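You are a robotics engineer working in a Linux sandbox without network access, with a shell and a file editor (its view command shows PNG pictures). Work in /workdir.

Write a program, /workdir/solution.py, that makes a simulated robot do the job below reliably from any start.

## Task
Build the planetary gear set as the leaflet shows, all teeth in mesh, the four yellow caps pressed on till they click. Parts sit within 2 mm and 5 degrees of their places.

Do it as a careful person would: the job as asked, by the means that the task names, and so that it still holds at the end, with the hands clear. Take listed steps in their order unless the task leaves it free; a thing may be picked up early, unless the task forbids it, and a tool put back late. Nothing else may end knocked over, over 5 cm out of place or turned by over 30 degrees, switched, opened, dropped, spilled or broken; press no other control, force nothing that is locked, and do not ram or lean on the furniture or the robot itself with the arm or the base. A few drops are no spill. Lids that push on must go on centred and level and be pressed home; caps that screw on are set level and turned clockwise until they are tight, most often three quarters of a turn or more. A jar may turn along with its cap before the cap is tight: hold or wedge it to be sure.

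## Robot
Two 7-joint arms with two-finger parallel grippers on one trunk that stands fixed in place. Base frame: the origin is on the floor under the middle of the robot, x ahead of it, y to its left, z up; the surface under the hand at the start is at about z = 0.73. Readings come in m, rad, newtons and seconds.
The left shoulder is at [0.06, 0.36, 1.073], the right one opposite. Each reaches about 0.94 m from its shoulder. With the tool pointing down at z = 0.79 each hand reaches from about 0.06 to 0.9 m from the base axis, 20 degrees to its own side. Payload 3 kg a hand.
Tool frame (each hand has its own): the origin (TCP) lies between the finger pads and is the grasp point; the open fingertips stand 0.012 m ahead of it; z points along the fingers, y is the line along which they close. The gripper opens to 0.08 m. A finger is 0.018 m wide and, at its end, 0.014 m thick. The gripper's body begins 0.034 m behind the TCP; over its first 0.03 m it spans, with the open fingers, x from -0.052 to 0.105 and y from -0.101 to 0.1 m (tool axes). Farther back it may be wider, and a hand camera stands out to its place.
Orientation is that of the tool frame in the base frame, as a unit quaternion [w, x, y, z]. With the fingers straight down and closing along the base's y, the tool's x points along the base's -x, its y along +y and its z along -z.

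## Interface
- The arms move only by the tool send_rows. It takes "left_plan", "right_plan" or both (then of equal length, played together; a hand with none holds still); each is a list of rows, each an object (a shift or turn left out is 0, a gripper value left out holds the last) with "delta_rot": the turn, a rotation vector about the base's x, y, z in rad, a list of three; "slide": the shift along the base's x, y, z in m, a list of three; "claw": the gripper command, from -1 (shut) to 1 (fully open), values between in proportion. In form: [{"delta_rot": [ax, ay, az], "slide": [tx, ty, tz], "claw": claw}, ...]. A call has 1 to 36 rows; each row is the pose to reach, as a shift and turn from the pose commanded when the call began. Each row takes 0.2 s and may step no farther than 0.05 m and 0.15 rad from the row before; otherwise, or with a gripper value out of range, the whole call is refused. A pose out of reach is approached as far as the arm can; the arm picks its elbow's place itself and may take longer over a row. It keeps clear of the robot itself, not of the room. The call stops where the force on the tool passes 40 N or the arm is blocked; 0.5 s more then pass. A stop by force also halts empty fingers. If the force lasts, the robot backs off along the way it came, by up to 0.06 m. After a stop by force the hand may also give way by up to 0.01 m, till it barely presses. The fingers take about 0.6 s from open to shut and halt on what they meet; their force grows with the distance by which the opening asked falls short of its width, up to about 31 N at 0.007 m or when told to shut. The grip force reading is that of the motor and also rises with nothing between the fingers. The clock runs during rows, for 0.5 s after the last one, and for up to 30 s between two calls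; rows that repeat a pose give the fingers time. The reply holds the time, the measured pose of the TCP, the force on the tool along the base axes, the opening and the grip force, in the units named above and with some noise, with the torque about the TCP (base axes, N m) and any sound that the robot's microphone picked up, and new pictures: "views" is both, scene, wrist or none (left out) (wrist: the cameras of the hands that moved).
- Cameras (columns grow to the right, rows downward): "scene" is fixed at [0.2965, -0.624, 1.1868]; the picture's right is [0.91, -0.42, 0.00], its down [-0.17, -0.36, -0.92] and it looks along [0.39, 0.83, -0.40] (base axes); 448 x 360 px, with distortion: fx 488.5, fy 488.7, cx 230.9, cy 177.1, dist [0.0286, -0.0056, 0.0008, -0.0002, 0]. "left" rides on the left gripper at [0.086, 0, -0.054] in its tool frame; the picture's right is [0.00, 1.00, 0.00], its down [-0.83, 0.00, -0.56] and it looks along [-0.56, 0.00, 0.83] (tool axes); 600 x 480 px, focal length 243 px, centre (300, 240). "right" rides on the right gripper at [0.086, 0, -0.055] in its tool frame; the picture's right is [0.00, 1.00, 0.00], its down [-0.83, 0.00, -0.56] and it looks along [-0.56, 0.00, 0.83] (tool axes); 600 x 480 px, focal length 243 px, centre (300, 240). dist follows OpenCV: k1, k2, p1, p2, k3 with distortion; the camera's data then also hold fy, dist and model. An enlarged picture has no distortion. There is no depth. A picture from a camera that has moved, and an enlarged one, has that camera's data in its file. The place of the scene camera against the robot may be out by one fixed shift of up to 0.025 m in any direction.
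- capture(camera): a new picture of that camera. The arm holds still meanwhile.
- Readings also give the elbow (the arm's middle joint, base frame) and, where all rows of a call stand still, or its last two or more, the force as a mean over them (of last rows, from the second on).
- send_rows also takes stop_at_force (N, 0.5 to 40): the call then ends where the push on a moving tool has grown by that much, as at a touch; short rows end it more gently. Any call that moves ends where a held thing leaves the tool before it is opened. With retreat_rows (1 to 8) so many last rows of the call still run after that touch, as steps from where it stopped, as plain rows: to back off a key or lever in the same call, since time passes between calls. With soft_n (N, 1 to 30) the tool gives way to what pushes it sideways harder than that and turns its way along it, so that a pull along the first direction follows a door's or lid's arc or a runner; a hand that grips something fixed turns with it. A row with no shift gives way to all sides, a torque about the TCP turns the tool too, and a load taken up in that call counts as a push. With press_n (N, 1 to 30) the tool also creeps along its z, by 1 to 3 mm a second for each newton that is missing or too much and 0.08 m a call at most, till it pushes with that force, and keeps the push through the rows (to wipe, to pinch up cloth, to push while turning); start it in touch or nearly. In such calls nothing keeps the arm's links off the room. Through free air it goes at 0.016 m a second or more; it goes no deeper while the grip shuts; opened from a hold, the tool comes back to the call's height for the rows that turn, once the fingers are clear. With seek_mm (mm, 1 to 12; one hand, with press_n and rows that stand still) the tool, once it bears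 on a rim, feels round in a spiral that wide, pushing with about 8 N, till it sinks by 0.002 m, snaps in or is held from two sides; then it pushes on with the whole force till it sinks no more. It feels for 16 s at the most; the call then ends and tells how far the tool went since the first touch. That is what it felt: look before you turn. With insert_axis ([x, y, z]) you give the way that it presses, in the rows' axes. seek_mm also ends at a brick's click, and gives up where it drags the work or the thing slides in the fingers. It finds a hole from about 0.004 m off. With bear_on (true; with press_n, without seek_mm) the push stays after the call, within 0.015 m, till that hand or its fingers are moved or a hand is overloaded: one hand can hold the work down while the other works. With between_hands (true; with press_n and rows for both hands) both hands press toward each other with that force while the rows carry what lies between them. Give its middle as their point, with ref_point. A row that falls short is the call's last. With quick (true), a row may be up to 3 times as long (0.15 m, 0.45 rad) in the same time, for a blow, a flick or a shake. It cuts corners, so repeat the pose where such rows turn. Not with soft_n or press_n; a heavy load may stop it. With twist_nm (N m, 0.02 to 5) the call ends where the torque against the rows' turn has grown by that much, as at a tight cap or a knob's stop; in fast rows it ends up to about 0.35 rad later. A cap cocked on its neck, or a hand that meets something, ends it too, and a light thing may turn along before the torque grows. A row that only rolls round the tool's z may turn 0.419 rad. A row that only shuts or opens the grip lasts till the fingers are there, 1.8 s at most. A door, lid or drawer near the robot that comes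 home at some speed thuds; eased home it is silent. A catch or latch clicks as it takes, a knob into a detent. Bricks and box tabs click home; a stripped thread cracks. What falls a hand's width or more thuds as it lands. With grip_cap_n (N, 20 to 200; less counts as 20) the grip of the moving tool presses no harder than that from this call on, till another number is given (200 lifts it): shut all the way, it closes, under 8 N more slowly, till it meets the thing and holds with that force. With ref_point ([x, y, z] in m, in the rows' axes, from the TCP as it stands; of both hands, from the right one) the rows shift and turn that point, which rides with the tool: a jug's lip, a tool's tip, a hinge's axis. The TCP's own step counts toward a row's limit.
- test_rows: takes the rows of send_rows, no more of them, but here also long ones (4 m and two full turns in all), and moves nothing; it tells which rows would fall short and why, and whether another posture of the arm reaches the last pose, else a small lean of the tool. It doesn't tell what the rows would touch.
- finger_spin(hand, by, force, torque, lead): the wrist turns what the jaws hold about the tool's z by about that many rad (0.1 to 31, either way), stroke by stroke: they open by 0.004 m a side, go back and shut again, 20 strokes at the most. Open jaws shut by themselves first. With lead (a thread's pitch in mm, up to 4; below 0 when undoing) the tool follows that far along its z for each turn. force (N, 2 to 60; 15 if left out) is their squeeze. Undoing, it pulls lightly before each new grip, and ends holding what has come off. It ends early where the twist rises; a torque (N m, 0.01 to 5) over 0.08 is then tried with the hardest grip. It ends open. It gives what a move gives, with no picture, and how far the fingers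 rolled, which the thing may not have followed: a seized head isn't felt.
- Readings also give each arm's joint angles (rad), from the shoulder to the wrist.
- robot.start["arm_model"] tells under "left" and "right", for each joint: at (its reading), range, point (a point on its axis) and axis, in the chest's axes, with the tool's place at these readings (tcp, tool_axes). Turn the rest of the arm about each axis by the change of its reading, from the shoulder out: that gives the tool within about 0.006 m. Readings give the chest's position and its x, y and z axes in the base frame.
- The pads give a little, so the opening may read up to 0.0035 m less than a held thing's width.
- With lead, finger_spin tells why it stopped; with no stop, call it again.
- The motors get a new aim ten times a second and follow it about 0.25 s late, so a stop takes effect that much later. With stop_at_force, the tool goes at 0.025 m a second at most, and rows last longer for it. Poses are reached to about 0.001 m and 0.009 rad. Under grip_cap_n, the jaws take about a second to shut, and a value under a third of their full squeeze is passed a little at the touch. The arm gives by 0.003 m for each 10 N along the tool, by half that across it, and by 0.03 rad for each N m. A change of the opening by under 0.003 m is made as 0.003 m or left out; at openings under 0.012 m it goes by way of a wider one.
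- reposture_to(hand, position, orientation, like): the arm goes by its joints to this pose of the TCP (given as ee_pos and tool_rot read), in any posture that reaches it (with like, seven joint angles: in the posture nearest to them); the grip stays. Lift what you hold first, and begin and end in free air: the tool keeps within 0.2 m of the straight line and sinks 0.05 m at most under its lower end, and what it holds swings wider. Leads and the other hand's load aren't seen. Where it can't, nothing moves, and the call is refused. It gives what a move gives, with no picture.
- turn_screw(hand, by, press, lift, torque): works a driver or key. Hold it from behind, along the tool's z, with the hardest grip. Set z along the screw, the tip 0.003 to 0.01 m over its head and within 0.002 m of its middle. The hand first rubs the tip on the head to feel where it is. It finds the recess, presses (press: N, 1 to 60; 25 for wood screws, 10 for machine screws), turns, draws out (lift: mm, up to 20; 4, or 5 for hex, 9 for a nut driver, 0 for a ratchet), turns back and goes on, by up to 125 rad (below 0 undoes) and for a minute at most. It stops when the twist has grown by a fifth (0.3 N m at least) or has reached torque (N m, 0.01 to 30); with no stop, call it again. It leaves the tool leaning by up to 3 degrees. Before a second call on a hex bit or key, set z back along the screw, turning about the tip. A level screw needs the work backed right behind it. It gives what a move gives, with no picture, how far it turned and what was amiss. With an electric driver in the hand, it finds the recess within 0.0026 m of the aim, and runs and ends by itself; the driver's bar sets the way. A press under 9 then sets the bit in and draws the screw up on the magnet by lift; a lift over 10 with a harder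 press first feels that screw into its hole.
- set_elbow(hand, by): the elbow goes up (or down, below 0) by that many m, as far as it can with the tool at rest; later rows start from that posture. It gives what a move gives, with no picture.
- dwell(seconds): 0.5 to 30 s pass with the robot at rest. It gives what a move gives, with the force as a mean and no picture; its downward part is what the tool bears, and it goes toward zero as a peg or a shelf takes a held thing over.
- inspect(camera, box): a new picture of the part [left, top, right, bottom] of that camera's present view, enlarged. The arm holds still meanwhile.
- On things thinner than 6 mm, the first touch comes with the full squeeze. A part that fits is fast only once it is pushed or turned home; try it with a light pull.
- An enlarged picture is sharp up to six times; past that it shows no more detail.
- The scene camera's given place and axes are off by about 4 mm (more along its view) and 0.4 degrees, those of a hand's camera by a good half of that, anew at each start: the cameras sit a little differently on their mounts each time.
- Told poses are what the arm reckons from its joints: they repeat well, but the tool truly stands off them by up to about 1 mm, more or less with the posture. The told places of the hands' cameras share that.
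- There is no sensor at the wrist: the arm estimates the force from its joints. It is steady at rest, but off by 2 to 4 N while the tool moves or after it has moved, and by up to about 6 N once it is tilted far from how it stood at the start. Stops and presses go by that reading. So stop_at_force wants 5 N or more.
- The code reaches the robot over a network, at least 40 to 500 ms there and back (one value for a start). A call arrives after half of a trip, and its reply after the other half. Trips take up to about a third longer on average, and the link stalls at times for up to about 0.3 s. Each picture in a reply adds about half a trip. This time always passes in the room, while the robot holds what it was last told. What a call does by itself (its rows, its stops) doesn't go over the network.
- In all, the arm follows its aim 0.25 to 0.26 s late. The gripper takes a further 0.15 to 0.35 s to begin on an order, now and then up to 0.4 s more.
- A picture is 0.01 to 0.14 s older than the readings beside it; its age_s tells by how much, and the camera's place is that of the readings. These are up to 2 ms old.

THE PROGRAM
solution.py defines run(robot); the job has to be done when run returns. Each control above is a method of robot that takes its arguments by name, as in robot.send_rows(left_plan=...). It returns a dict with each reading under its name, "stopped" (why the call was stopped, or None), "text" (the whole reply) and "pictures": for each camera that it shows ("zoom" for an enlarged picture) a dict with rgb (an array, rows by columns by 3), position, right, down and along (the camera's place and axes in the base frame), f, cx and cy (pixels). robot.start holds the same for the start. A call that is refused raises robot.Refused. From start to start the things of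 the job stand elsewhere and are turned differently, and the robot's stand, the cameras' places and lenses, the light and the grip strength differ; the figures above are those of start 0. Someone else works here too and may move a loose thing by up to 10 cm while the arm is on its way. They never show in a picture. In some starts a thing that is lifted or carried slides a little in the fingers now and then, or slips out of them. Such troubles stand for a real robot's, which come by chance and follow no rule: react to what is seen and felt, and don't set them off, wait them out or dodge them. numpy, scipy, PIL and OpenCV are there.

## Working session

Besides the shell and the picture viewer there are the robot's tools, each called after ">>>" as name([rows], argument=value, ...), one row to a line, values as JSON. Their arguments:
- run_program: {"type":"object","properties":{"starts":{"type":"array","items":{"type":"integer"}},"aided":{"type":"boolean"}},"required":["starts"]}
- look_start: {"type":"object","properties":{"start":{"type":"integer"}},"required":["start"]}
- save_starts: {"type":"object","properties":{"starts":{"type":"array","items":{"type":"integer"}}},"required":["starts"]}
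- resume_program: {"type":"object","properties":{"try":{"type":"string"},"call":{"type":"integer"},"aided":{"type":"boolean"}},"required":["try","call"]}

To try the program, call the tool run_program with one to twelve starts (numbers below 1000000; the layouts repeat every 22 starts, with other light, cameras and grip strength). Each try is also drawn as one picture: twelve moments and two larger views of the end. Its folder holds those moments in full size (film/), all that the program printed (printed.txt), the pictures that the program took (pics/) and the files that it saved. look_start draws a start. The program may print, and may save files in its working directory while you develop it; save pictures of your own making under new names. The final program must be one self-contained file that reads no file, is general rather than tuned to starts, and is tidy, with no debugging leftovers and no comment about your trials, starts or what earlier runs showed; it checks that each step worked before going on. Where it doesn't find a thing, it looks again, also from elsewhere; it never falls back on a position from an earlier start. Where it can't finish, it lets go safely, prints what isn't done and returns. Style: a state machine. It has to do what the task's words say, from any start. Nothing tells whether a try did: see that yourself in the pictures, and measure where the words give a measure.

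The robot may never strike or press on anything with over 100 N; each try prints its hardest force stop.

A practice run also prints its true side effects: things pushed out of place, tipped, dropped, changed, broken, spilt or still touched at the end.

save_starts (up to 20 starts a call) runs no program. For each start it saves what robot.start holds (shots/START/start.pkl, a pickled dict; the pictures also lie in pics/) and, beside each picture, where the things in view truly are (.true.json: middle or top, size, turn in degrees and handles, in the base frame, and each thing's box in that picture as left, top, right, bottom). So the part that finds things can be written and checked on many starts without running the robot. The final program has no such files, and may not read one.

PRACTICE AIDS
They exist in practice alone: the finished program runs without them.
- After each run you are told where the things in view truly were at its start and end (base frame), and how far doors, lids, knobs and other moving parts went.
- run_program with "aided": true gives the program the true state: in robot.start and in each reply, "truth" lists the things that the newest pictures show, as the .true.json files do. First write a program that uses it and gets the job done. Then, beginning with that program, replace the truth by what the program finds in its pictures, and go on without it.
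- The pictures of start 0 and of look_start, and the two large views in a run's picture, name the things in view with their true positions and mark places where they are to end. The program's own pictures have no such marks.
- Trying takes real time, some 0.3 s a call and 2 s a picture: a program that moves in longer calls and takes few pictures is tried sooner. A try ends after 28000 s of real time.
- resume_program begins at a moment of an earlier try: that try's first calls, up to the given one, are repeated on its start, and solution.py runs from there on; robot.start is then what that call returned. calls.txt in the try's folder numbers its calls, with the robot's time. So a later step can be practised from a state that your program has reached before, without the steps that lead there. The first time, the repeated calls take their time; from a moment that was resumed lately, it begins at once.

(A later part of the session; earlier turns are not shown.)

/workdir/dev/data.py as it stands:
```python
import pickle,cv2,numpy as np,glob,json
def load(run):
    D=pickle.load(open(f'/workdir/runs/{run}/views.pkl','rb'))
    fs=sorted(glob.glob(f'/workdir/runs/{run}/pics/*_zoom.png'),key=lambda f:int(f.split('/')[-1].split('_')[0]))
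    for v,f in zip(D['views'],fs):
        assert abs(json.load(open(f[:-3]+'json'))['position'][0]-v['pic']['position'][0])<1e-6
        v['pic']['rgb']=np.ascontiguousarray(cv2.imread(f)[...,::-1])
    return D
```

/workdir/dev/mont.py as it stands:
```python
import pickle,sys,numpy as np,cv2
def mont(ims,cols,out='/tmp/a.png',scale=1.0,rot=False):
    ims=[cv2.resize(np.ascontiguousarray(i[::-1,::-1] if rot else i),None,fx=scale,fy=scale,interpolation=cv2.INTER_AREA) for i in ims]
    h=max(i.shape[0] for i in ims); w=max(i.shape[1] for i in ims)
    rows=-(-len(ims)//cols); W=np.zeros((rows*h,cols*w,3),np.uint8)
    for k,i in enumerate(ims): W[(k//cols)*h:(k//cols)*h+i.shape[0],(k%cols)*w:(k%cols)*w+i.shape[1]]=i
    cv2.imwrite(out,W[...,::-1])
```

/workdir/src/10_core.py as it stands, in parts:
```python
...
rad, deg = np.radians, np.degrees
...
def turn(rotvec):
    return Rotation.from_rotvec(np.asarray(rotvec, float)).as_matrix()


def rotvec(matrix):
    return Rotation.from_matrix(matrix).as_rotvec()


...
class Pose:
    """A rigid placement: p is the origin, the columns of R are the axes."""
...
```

View /tmp/a.png

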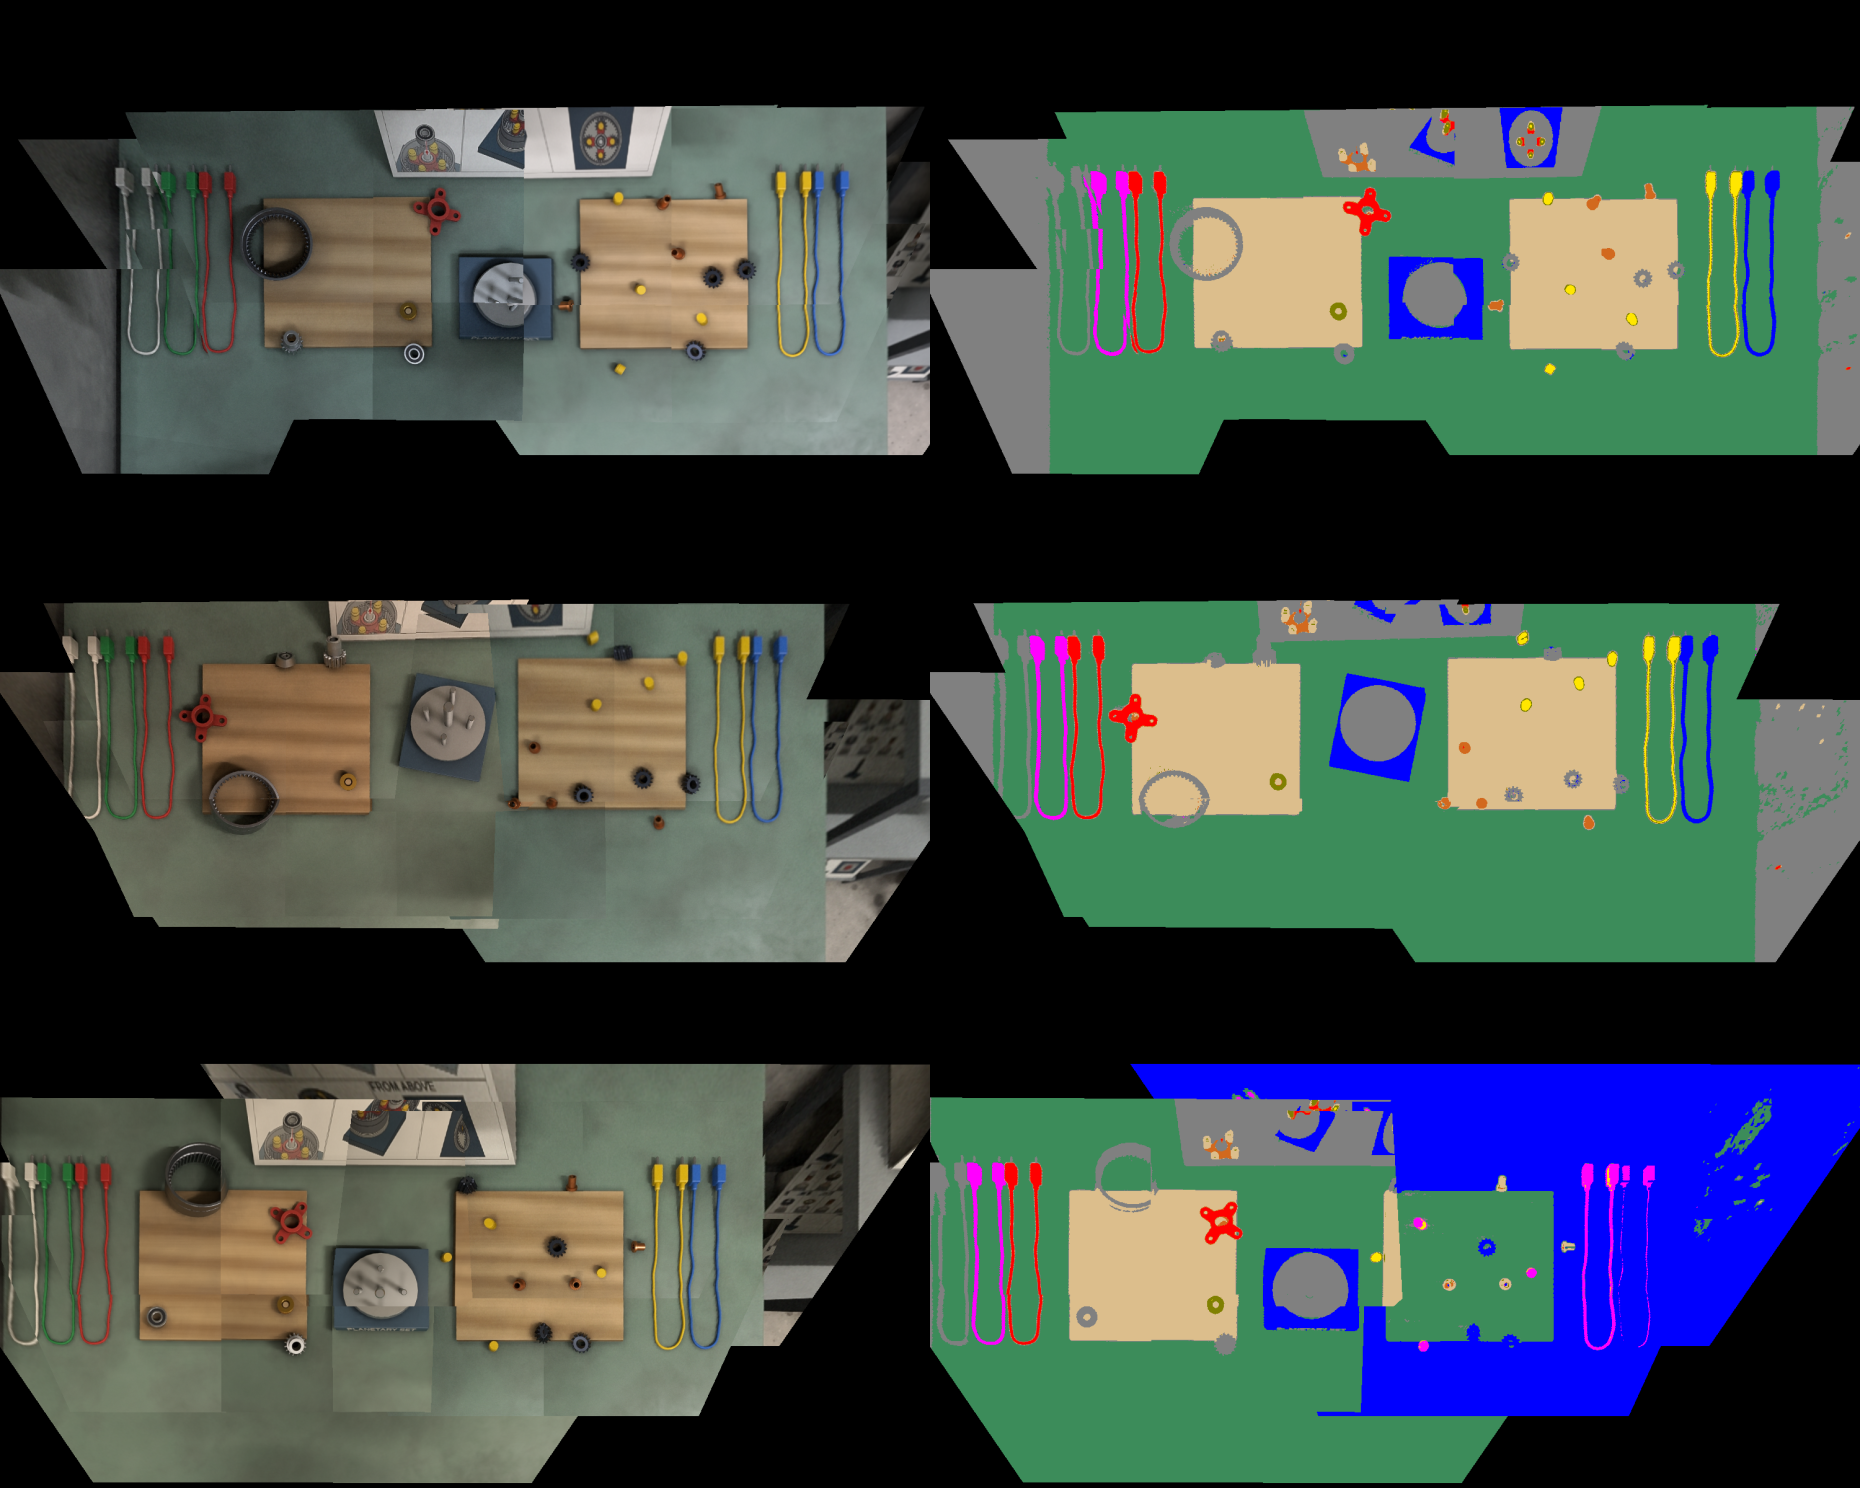

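```bash
cd /workdir && grep -n -i -A3 "test_rows\|fall short\|falls short" runs/00[23]_start0/printed.txt runs/00[23]_start0/calls.txt | cut -c1-400 | head -40; grep -n "test_rows" -B3 -A6 runs/00[23]_start0/solution.py | head -60; ls runs/005_start0; python3 -c "
import pickle
S=pickle.load(open('shots/0/start.pkl','rb'))
print(S.keys()); print(S['arm_model']['left'])"; grep -v "^t\|^$" runs/004_start16/log.txt | grep -i "snap\|insert\|press\|foot above\|part-seat" | cut -c1-210 | head -60
```

```text
calls.txt
film
film.png
hand100.pkl
hand102.pkl
log.txt
pics
printed.txt
solution.py
views.pkl
dict_keys(['stopped', 'text', 'time_s', 'left_ee_pos', 'left_tool_rot', 'left_ft_force', 'left_ft_torque', 'left_finger_gap', 'left_finger_force', 'left_joint angles', 'left_elbow', 'right_ee_pos', 'right_tool_rot', 'right_ft_force', 'right_ft_torque', 'right_finger_gap', 'right_finger_force', 'right_joint angles', 'right_elbow', 'chest position', 'chest axes', 'pictures', 'arm_model'])
{'at': [0.01361, -0.25011, 0.0007, 2.38133, 0.00175, 1.0095, 0.01239], 'range': [[-2.86234, 2.86234], [-1.72788, 1.72788], [-2.86234, 2.86234], [0.10472, 3.03687], [-2.86234, 2.86234], [-0.57596, 3.12414], [-3.64774, 2.07694]], 'point': [[0.06, 0.36, 0.0], [0.06, 0.36, 0.0], [-0.0182, 0.3611, 0.3062], [0.0617, 0.3599, 0.3266], [0.4308, 0.3547, 0.1923], [0.4308, 0.3547, 0.1923], [0.5189, 0.3534, 0.0854]], 'axis': [[0.0, 0.0, -1.0], [0.0136, 0.9999, 0.0], [0.2474, -0.0034, -0.9689], [0.0142, 0.9999, 0.0002], [-0.8469, 0.0119, 0.5316], [0.0133, 0.9999, -0.0013], [-0.0008, 0.0013, 1.0]], 'slides': [False, False, False, False, False, False, False], 'tcp': [0.519, 0.3533, -0.0146], 'tool_axes': [[-1.0, 0.0009, -0.0008], [0.0009, 1.0, -0.0013], [0.0008, -0.0013, -1.0]]}
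  part-seat [ 0.57 -0.49 52.12] 0.20261340079384624 0.7128663995610878 carrier moved [ 0.22 -0.04 -0.  ] 0.7248120559678501
insert l t 47.9 rt 3.7 e [-0.16 -0.35  0.12] [ 0.1 -0.1 -0.2] F [0.3, 2.2, 1.2] gap 0.0248 22.1  
  foot above seat [-0.5   0.12  5.  ]
  part-seat [-0.27  0.1  47.91] 0.15289660956324438 0.6952629068512434 carrier moved [ 0.    0.16 -0.19] 0.741935640102629
insert l t 69.5 rt 4.4 e [-0.59  0.35  1.29] [-0.1  0.1 -0.1] F [-4.5, 4.0, 3.5] gap 0.0217 21.9  
  foot above seat [-0.39  0.32  0.2 ]
  part-seat [ 1.04 -0.12 34.79] 0.3606827198554253 0.6810492245824287 carrier moved [ 0.47  0.28 -0.37] 0.6791614670297552
insert r t 96.0 rt 2.3 e [-0.24 -0.04 25.72] [ 0.   0.1 -0.1] F [-0.4, -0.1, -3.5] gap 0.0115 21.7 stopped in row 4 (right hand): the force on the tool changed by as much as was asked; the commanded pose now li
  foot above seat [-0.85  0.37 24.57]
  foot above seat [-0.76  0.76 22.97]
  part-seat [-0.78 -0.08 30.48] 6.979493753217642 0.6398430517483827 carrier moved [-0.6  -0.    0.13] 0.6086639910878533
insert r t 119.4 rt 3.4 e [-0.42 -0.62 22.77] [ 0.4  0.3 -0.1] F [-0.2, 0.0, -0.2] gap 0.0115 22.4 stopped in row 4 (right hand): the force on the tool changed by as much as was asked; the commanded pose now li
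  foot above seat [-0.32 -0.44 26.43]
  foot above seat [-0.12 -0.3  26.02]
  part-seat [ 1.37 -0.87 31.95] 2.109883142260433 0.697271013577075 carrier moved [ 0.4  -0.08 -0.27] 0.6118291857396158
insert r t 143.2 rt 3.2 e [ 0.33  1.03 28.46] [-0.4  0.   0.4] F [-1.7, -1.2, -0.9] gap 0.0119 21.9 stopped in row 3 (right hand): the force on the tool changed by as much as was asked; the commanded pose now l
  foot above seat [-0.65  1.68 30.24]
  foot above seat [-0.85  0.13 23.64]
  part-seat [ 1.62  0.63 30.78] 2.0940525065764164 0.4883174774779473 carrier moved [-0.35 -0.02 -0.15] 0.538250835368115
insert r t 167.3 rt 4.7 e [-0.61  0.49 16.61] [ 0.   0.1 -0.1] F [-0.8, -1.5, 0.3] gap 0.0119 21.9 stopped in row 5 (right hand): the force on the tool changed by as much as was asked; the commanded pose now li
  foot above seat [-2.62 -0.15 19.68]
  foot above seat [-2.55 -0.08  0.88]
  part-seat [ 1.71  0.35 29.04] 0.26167773579104703 0.6372105838001735 carrier moved [ 0.2   0.26 -0.27] 0.5490017260212331
insert r t 191.1 rt 4.6 e [ 0.67  0.25 -0.4 ] [-0.1 -0.2  0.1] F [0.4, -1.0, 2.9] gap 0.0301 22.3  
  foot above seat [-0.78  0.14  0.28]
  part-seat [ 0.59  0.6  29.78] 0.49094120656729556 0.6956618283545661 carrier moved [-0.46  0.07  0.06] 0.5165901018577782
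insert r t 210.9 rt 4.6 e [ 0.63  0.18 -0.11] [0.3 0.3 0.3] F [-1.7, -1.5, 2.3] gap 0.0301 22.0  
  foot above seat [-0.49 -0.27  0.17]
  part-seat [ 1.68  0.37 29.31] 0.4979210292970669 0.617063372097036 carrier moved [ 0.23 -0.09 -0.26] 0.4814641426067074
insert r t 231.8 rt 5.0 e [ 0.63  0.13 -0.38] [-0.   0.2  0.2] F [-2.6, -0.9, 3.0] gap 0.0304 21.9  
  foot above seat [-0.86 -0.33  0.05]
  part-seat [-0.13 -1.13 52.3 ] 0.3530777621411031 0.48620693584880703 carrier moved [ 0.11 -0.02  0.18] 0.5091428675303977
insert l t 257.7 rt 9.0 e [ 0.8  -1.72 10.63] [-0.  -0.3 -0.6] F [4.7, -1.6, -2.7] gap 0.0046 21.2 stopped in row 11 (left hand): the force on the tool changed by as much as was asked; the commanded pose now li
  foot above seat [ 1.55 -0.99  9.7 ]
  foot above seat [ 1.   -0.14  8.7 ]
  part-seat [-0.3   0.52 30.98] 0.34698213906084563 0.6699365917448401 carrier moved [-0.2   0.18  0.2 ] 0.26406168568974164
insert l t 281.4 rt 7.1 e [-0.24  0.5  -1.57] [-0.2  0.2  0.7] F [0.7, 0.7, 3.6] gap 0.0409 21.9  
  foot above seat [-0.18  0.1   0.65]
  part-seat [ 1.81  0.73 10.15] 0.5703020738252895 0.6585799261154003 carrier moved [ 0.41 -0.05 -0.31] 0.3889930363864465
insert r t 304.6 rt 6.0 e [0.83 1.09 1.64] [-0.1  0.   0.1] F [-0.9, -0.6, 4.8] gap 0.014 21.5  
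  foot above seat [-0.58  0.29  2.17]
press r t 307.4 rt 17.9 e [0.73 0.99 0.24] [0.1 0.1 0.2] F [-11.3, -7.1, 26.9] gap 0.014 21.8  ['heard: snap']
  foot above seat [-0.7   0.25  0.77]
  part-seat [ 0.49  0.44 12.  ] 0.13863819994213697 0.6886814694175538 carrier moved [-0.39  0.03  0.23] 0.3708790919122088
insert r t 328.6 rt 4.2 e [0.31 0.48 2.79] [-0.   0.1 -0.1] F [-2.2, -1.3, 6.2] gap 0.0136 22.5  
  foot above seat [-0.59  0.06  2.02]
press r t 331.4 rt 11.5 e [0.21 0.18 1.69] [-0.  -0.2 -0.1] F [-11.5, -8.0, 27.9] gap 0.0136 21.7  ['heard: snap']
  foot above seat [-0.6  -0.24  0.92]
```

```bash
cd /workdir && cat src/10_core.py > solution.py && cat >> solution.py <<'E'
DOWN=np.diag([-1.,1,-1])
def toolR(yaw=0,pitch=0): return turn([0,0,yaw])@turn([0,-pitch,0])@DOWN
def run(robot):
    st=robot.start; q=st['left_tool_rot']; P=Pose(st['left_ee_pos'],Rotation.from_quat([q[1],q[2],q[3],q[0]]).as_matrix())
    def rows(p,yaw,pitch,n=8):
        return [{'slide':list((np.array(p)-P.p)*k/n),'delta_rot':list(rotvec(toolR(rad(yaw)*k/n,rad(pitch)*k/n)@P.R.T))} for k in range(1,n+1)]
    r=robot.test_rows(left_plan=rows([.4,0,.745],0,0)); print({k:v for k,v in r.items() if k!='pictures'})
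    r=robot.test_rows(left_plan=rows([.9,0,.745],0,0)); print(r['text'])
    for p in ([.42,0,.745],[.65,.2,.745]):
      for pitch in (-50,32):
        print(p,pitch,[(yaw,'ok' if 'short' not in robot.test_rows(left_plan=rows(p,yaw,pitch))['text'] else 'X') for yaw in range(-240,121,30)])
    print(robot.test_rows(left_plan=rows([.42,0,.745],-210,-50))['text'])
    print(robot.test_rows(left_plan=rows([.42,0,.745],-30,-50))['text'])
E
cd dev && python3 - <<'E'
from lib import *
mont([pickle.load(open(f'/workdir/runs/005_start0/hand{n}.pkl','rb'))[0]['rgb'] for n in (100,102)],2)
E
```

```text
(no output)
```

>>> run_program(starts=[0])

```text
start 0: the program ran to its end; ended at 9 s after 56 calls; force stops 0; side effects: none; picture: runs/007_start0/film.png
truly, at the start (base frame, m): planet carrier middle [0.707, 0.18, 0.77], turned -84.0 degrees; thrust ring middle [0.636, 0.339, 0.749], turned -87.0 degrees; sun gear middle [0.605, 0.587, 0.75], turned 36.0 degrees; ring gear middle [0.786, 0.506, 0.754], turned 96.0 degrees; carrier plate middle [0.792, 0.345, 0.746], turned 98.0 degrees; pilot bearing middle [0.577, 0.516, 0.744], turned 129.0 degrees; flanged bush middle [0.821, 0.04, 0.748], turned 78.0 degrees; planet gear middle [0.627, 0.059, 0.746], turned -87.0 degrees; flanged bush middle [0.672, -0.07, 0.748], turned 6.0 degrees; planet gear middle [0.827, -0.017, 0.746], turned 111.0 degrees; flanged bush middle [0.576, -0.116, 0.739], turned -18.0 degrees; planet gear middle [0.811, -0.12, 0.746], turned -20.0 degrees; flanged bush middle [0.74, -0.219, 0.739], turned 175.0 degrees; planet gear middle [0.76, 0.07, 0.744], turned -171.0 degrees; retaining cap middle [0.752, -0.022, 0.745], turned 95.0 degrees; retaining cap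 middle [0.763, -0.149, 0.745], turned -30.0 degrees
truly, at the end (base frame, m): planet carrier middle [0.707, 0.18, 0.77], turned -84.0 degrees; thrust ring middle [0.636, 0.339, 0.749], turned -87.0 degrees; sun gear middle [0.605, 0.587, 0.75], turned 36.0 degrees; ring gear middle [0.786, 0.506, 0.754], turned 96.0 degrees; carrier plate middle [0.792, 0.345, 0.746], turned 98.0 degrees; pilot bearing middle [0.577, 0.516, 0.744], turned 129.0 degrees; flanged bush middle [0.821, 0.04, 0.748], turned 78.0 degrees; planet gear middle [0.627, 0.059, 0.746], turned -87.0 degrees; flanged bush middle [0.672, -0.07, 0.748], turned 6.0 degrees; planet gear middle [0.827, -0.017, 0.746], turned 111.0 degrees; flanged bush middle [0.576, -0.116, 0.739], turned -18.0 degrees; planet gear middle [0.811, -0.12, 0.746], turned -20.0 degrees; flanged bush middle [0.74, -0.219, 0.739], turned 175.0 degrees; planet gear middle [0.76, 0.07, 0.744], turned -171.0 degrees; retaining cap middle [0.752, -0.022, 0.745], turned 95.0 degrees; retaining cap middle [0.763, -0.149, 0.745], turned -30.0 degrees
{'stopped': None, 'text': 'every row is in reach', 'every row is in reach': ''}
left hand would fall short: row 7, 8 (row 7: the arm is stretched; short by 0.059 m and 0.0 rad; no clear posture reaches the last pose from here)
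[0.42, 0, 0.745] -50 [(-240, 'ok'), (-210, 'ok'), (-180, 'ok'), (-150, 'X'), (-120, 'X'), (-90, 'X'), (-60, 'X'), (-30, 'X'), (0, 'ok'), (30, 'ok'), (60, 'ok'), (90, 'ok'), (120, 'ok')]
[0.42, 0, 0.745] 32 [(-240, 'X'), (-210, 'X'), (-180, 'ok'), (-150, 'ok'), (-120, 'ok'), (-90, 'ok'), (-60, 'ok'), (-30, 'ok'), (0, 'ok'), (30, 'ok'), (60, 'ok'), (90, 'ok'), (120, 'X')]
[0.65, 0.2, 0.745] -50 [(-240, 'ok'), (-210, 'ok'), (-180, 'ok'), (-150, 'ok'), (-120, 'ok'), (-90, 'ok'), (-60, 'ok'), (-30, 'ok'), (0, 'ok'), (30, 'ok'), (60, 'ok'), (90, 'ok'), (120, 'ok')]
[0.65, 0.2, 0.745] 32 [(-240, 'X'), (-210, 'X'), (-180, 'ok'), (-150, 'ok'), (-120, 'ok'), (-90, 'ok'), (-60, 'ok'), (-30, 'ok'), (0, 'ok'), (30, 'ok'), (60, 'ok'), (90, 'ok'), (120, 'ok')]
every row is in reach
left hand would fall short: row 7, 8 (row 7: the arm would meet the other arm; short by 0.026 m and 0.052 rad; another posture of the arm reaches the last pose)
```

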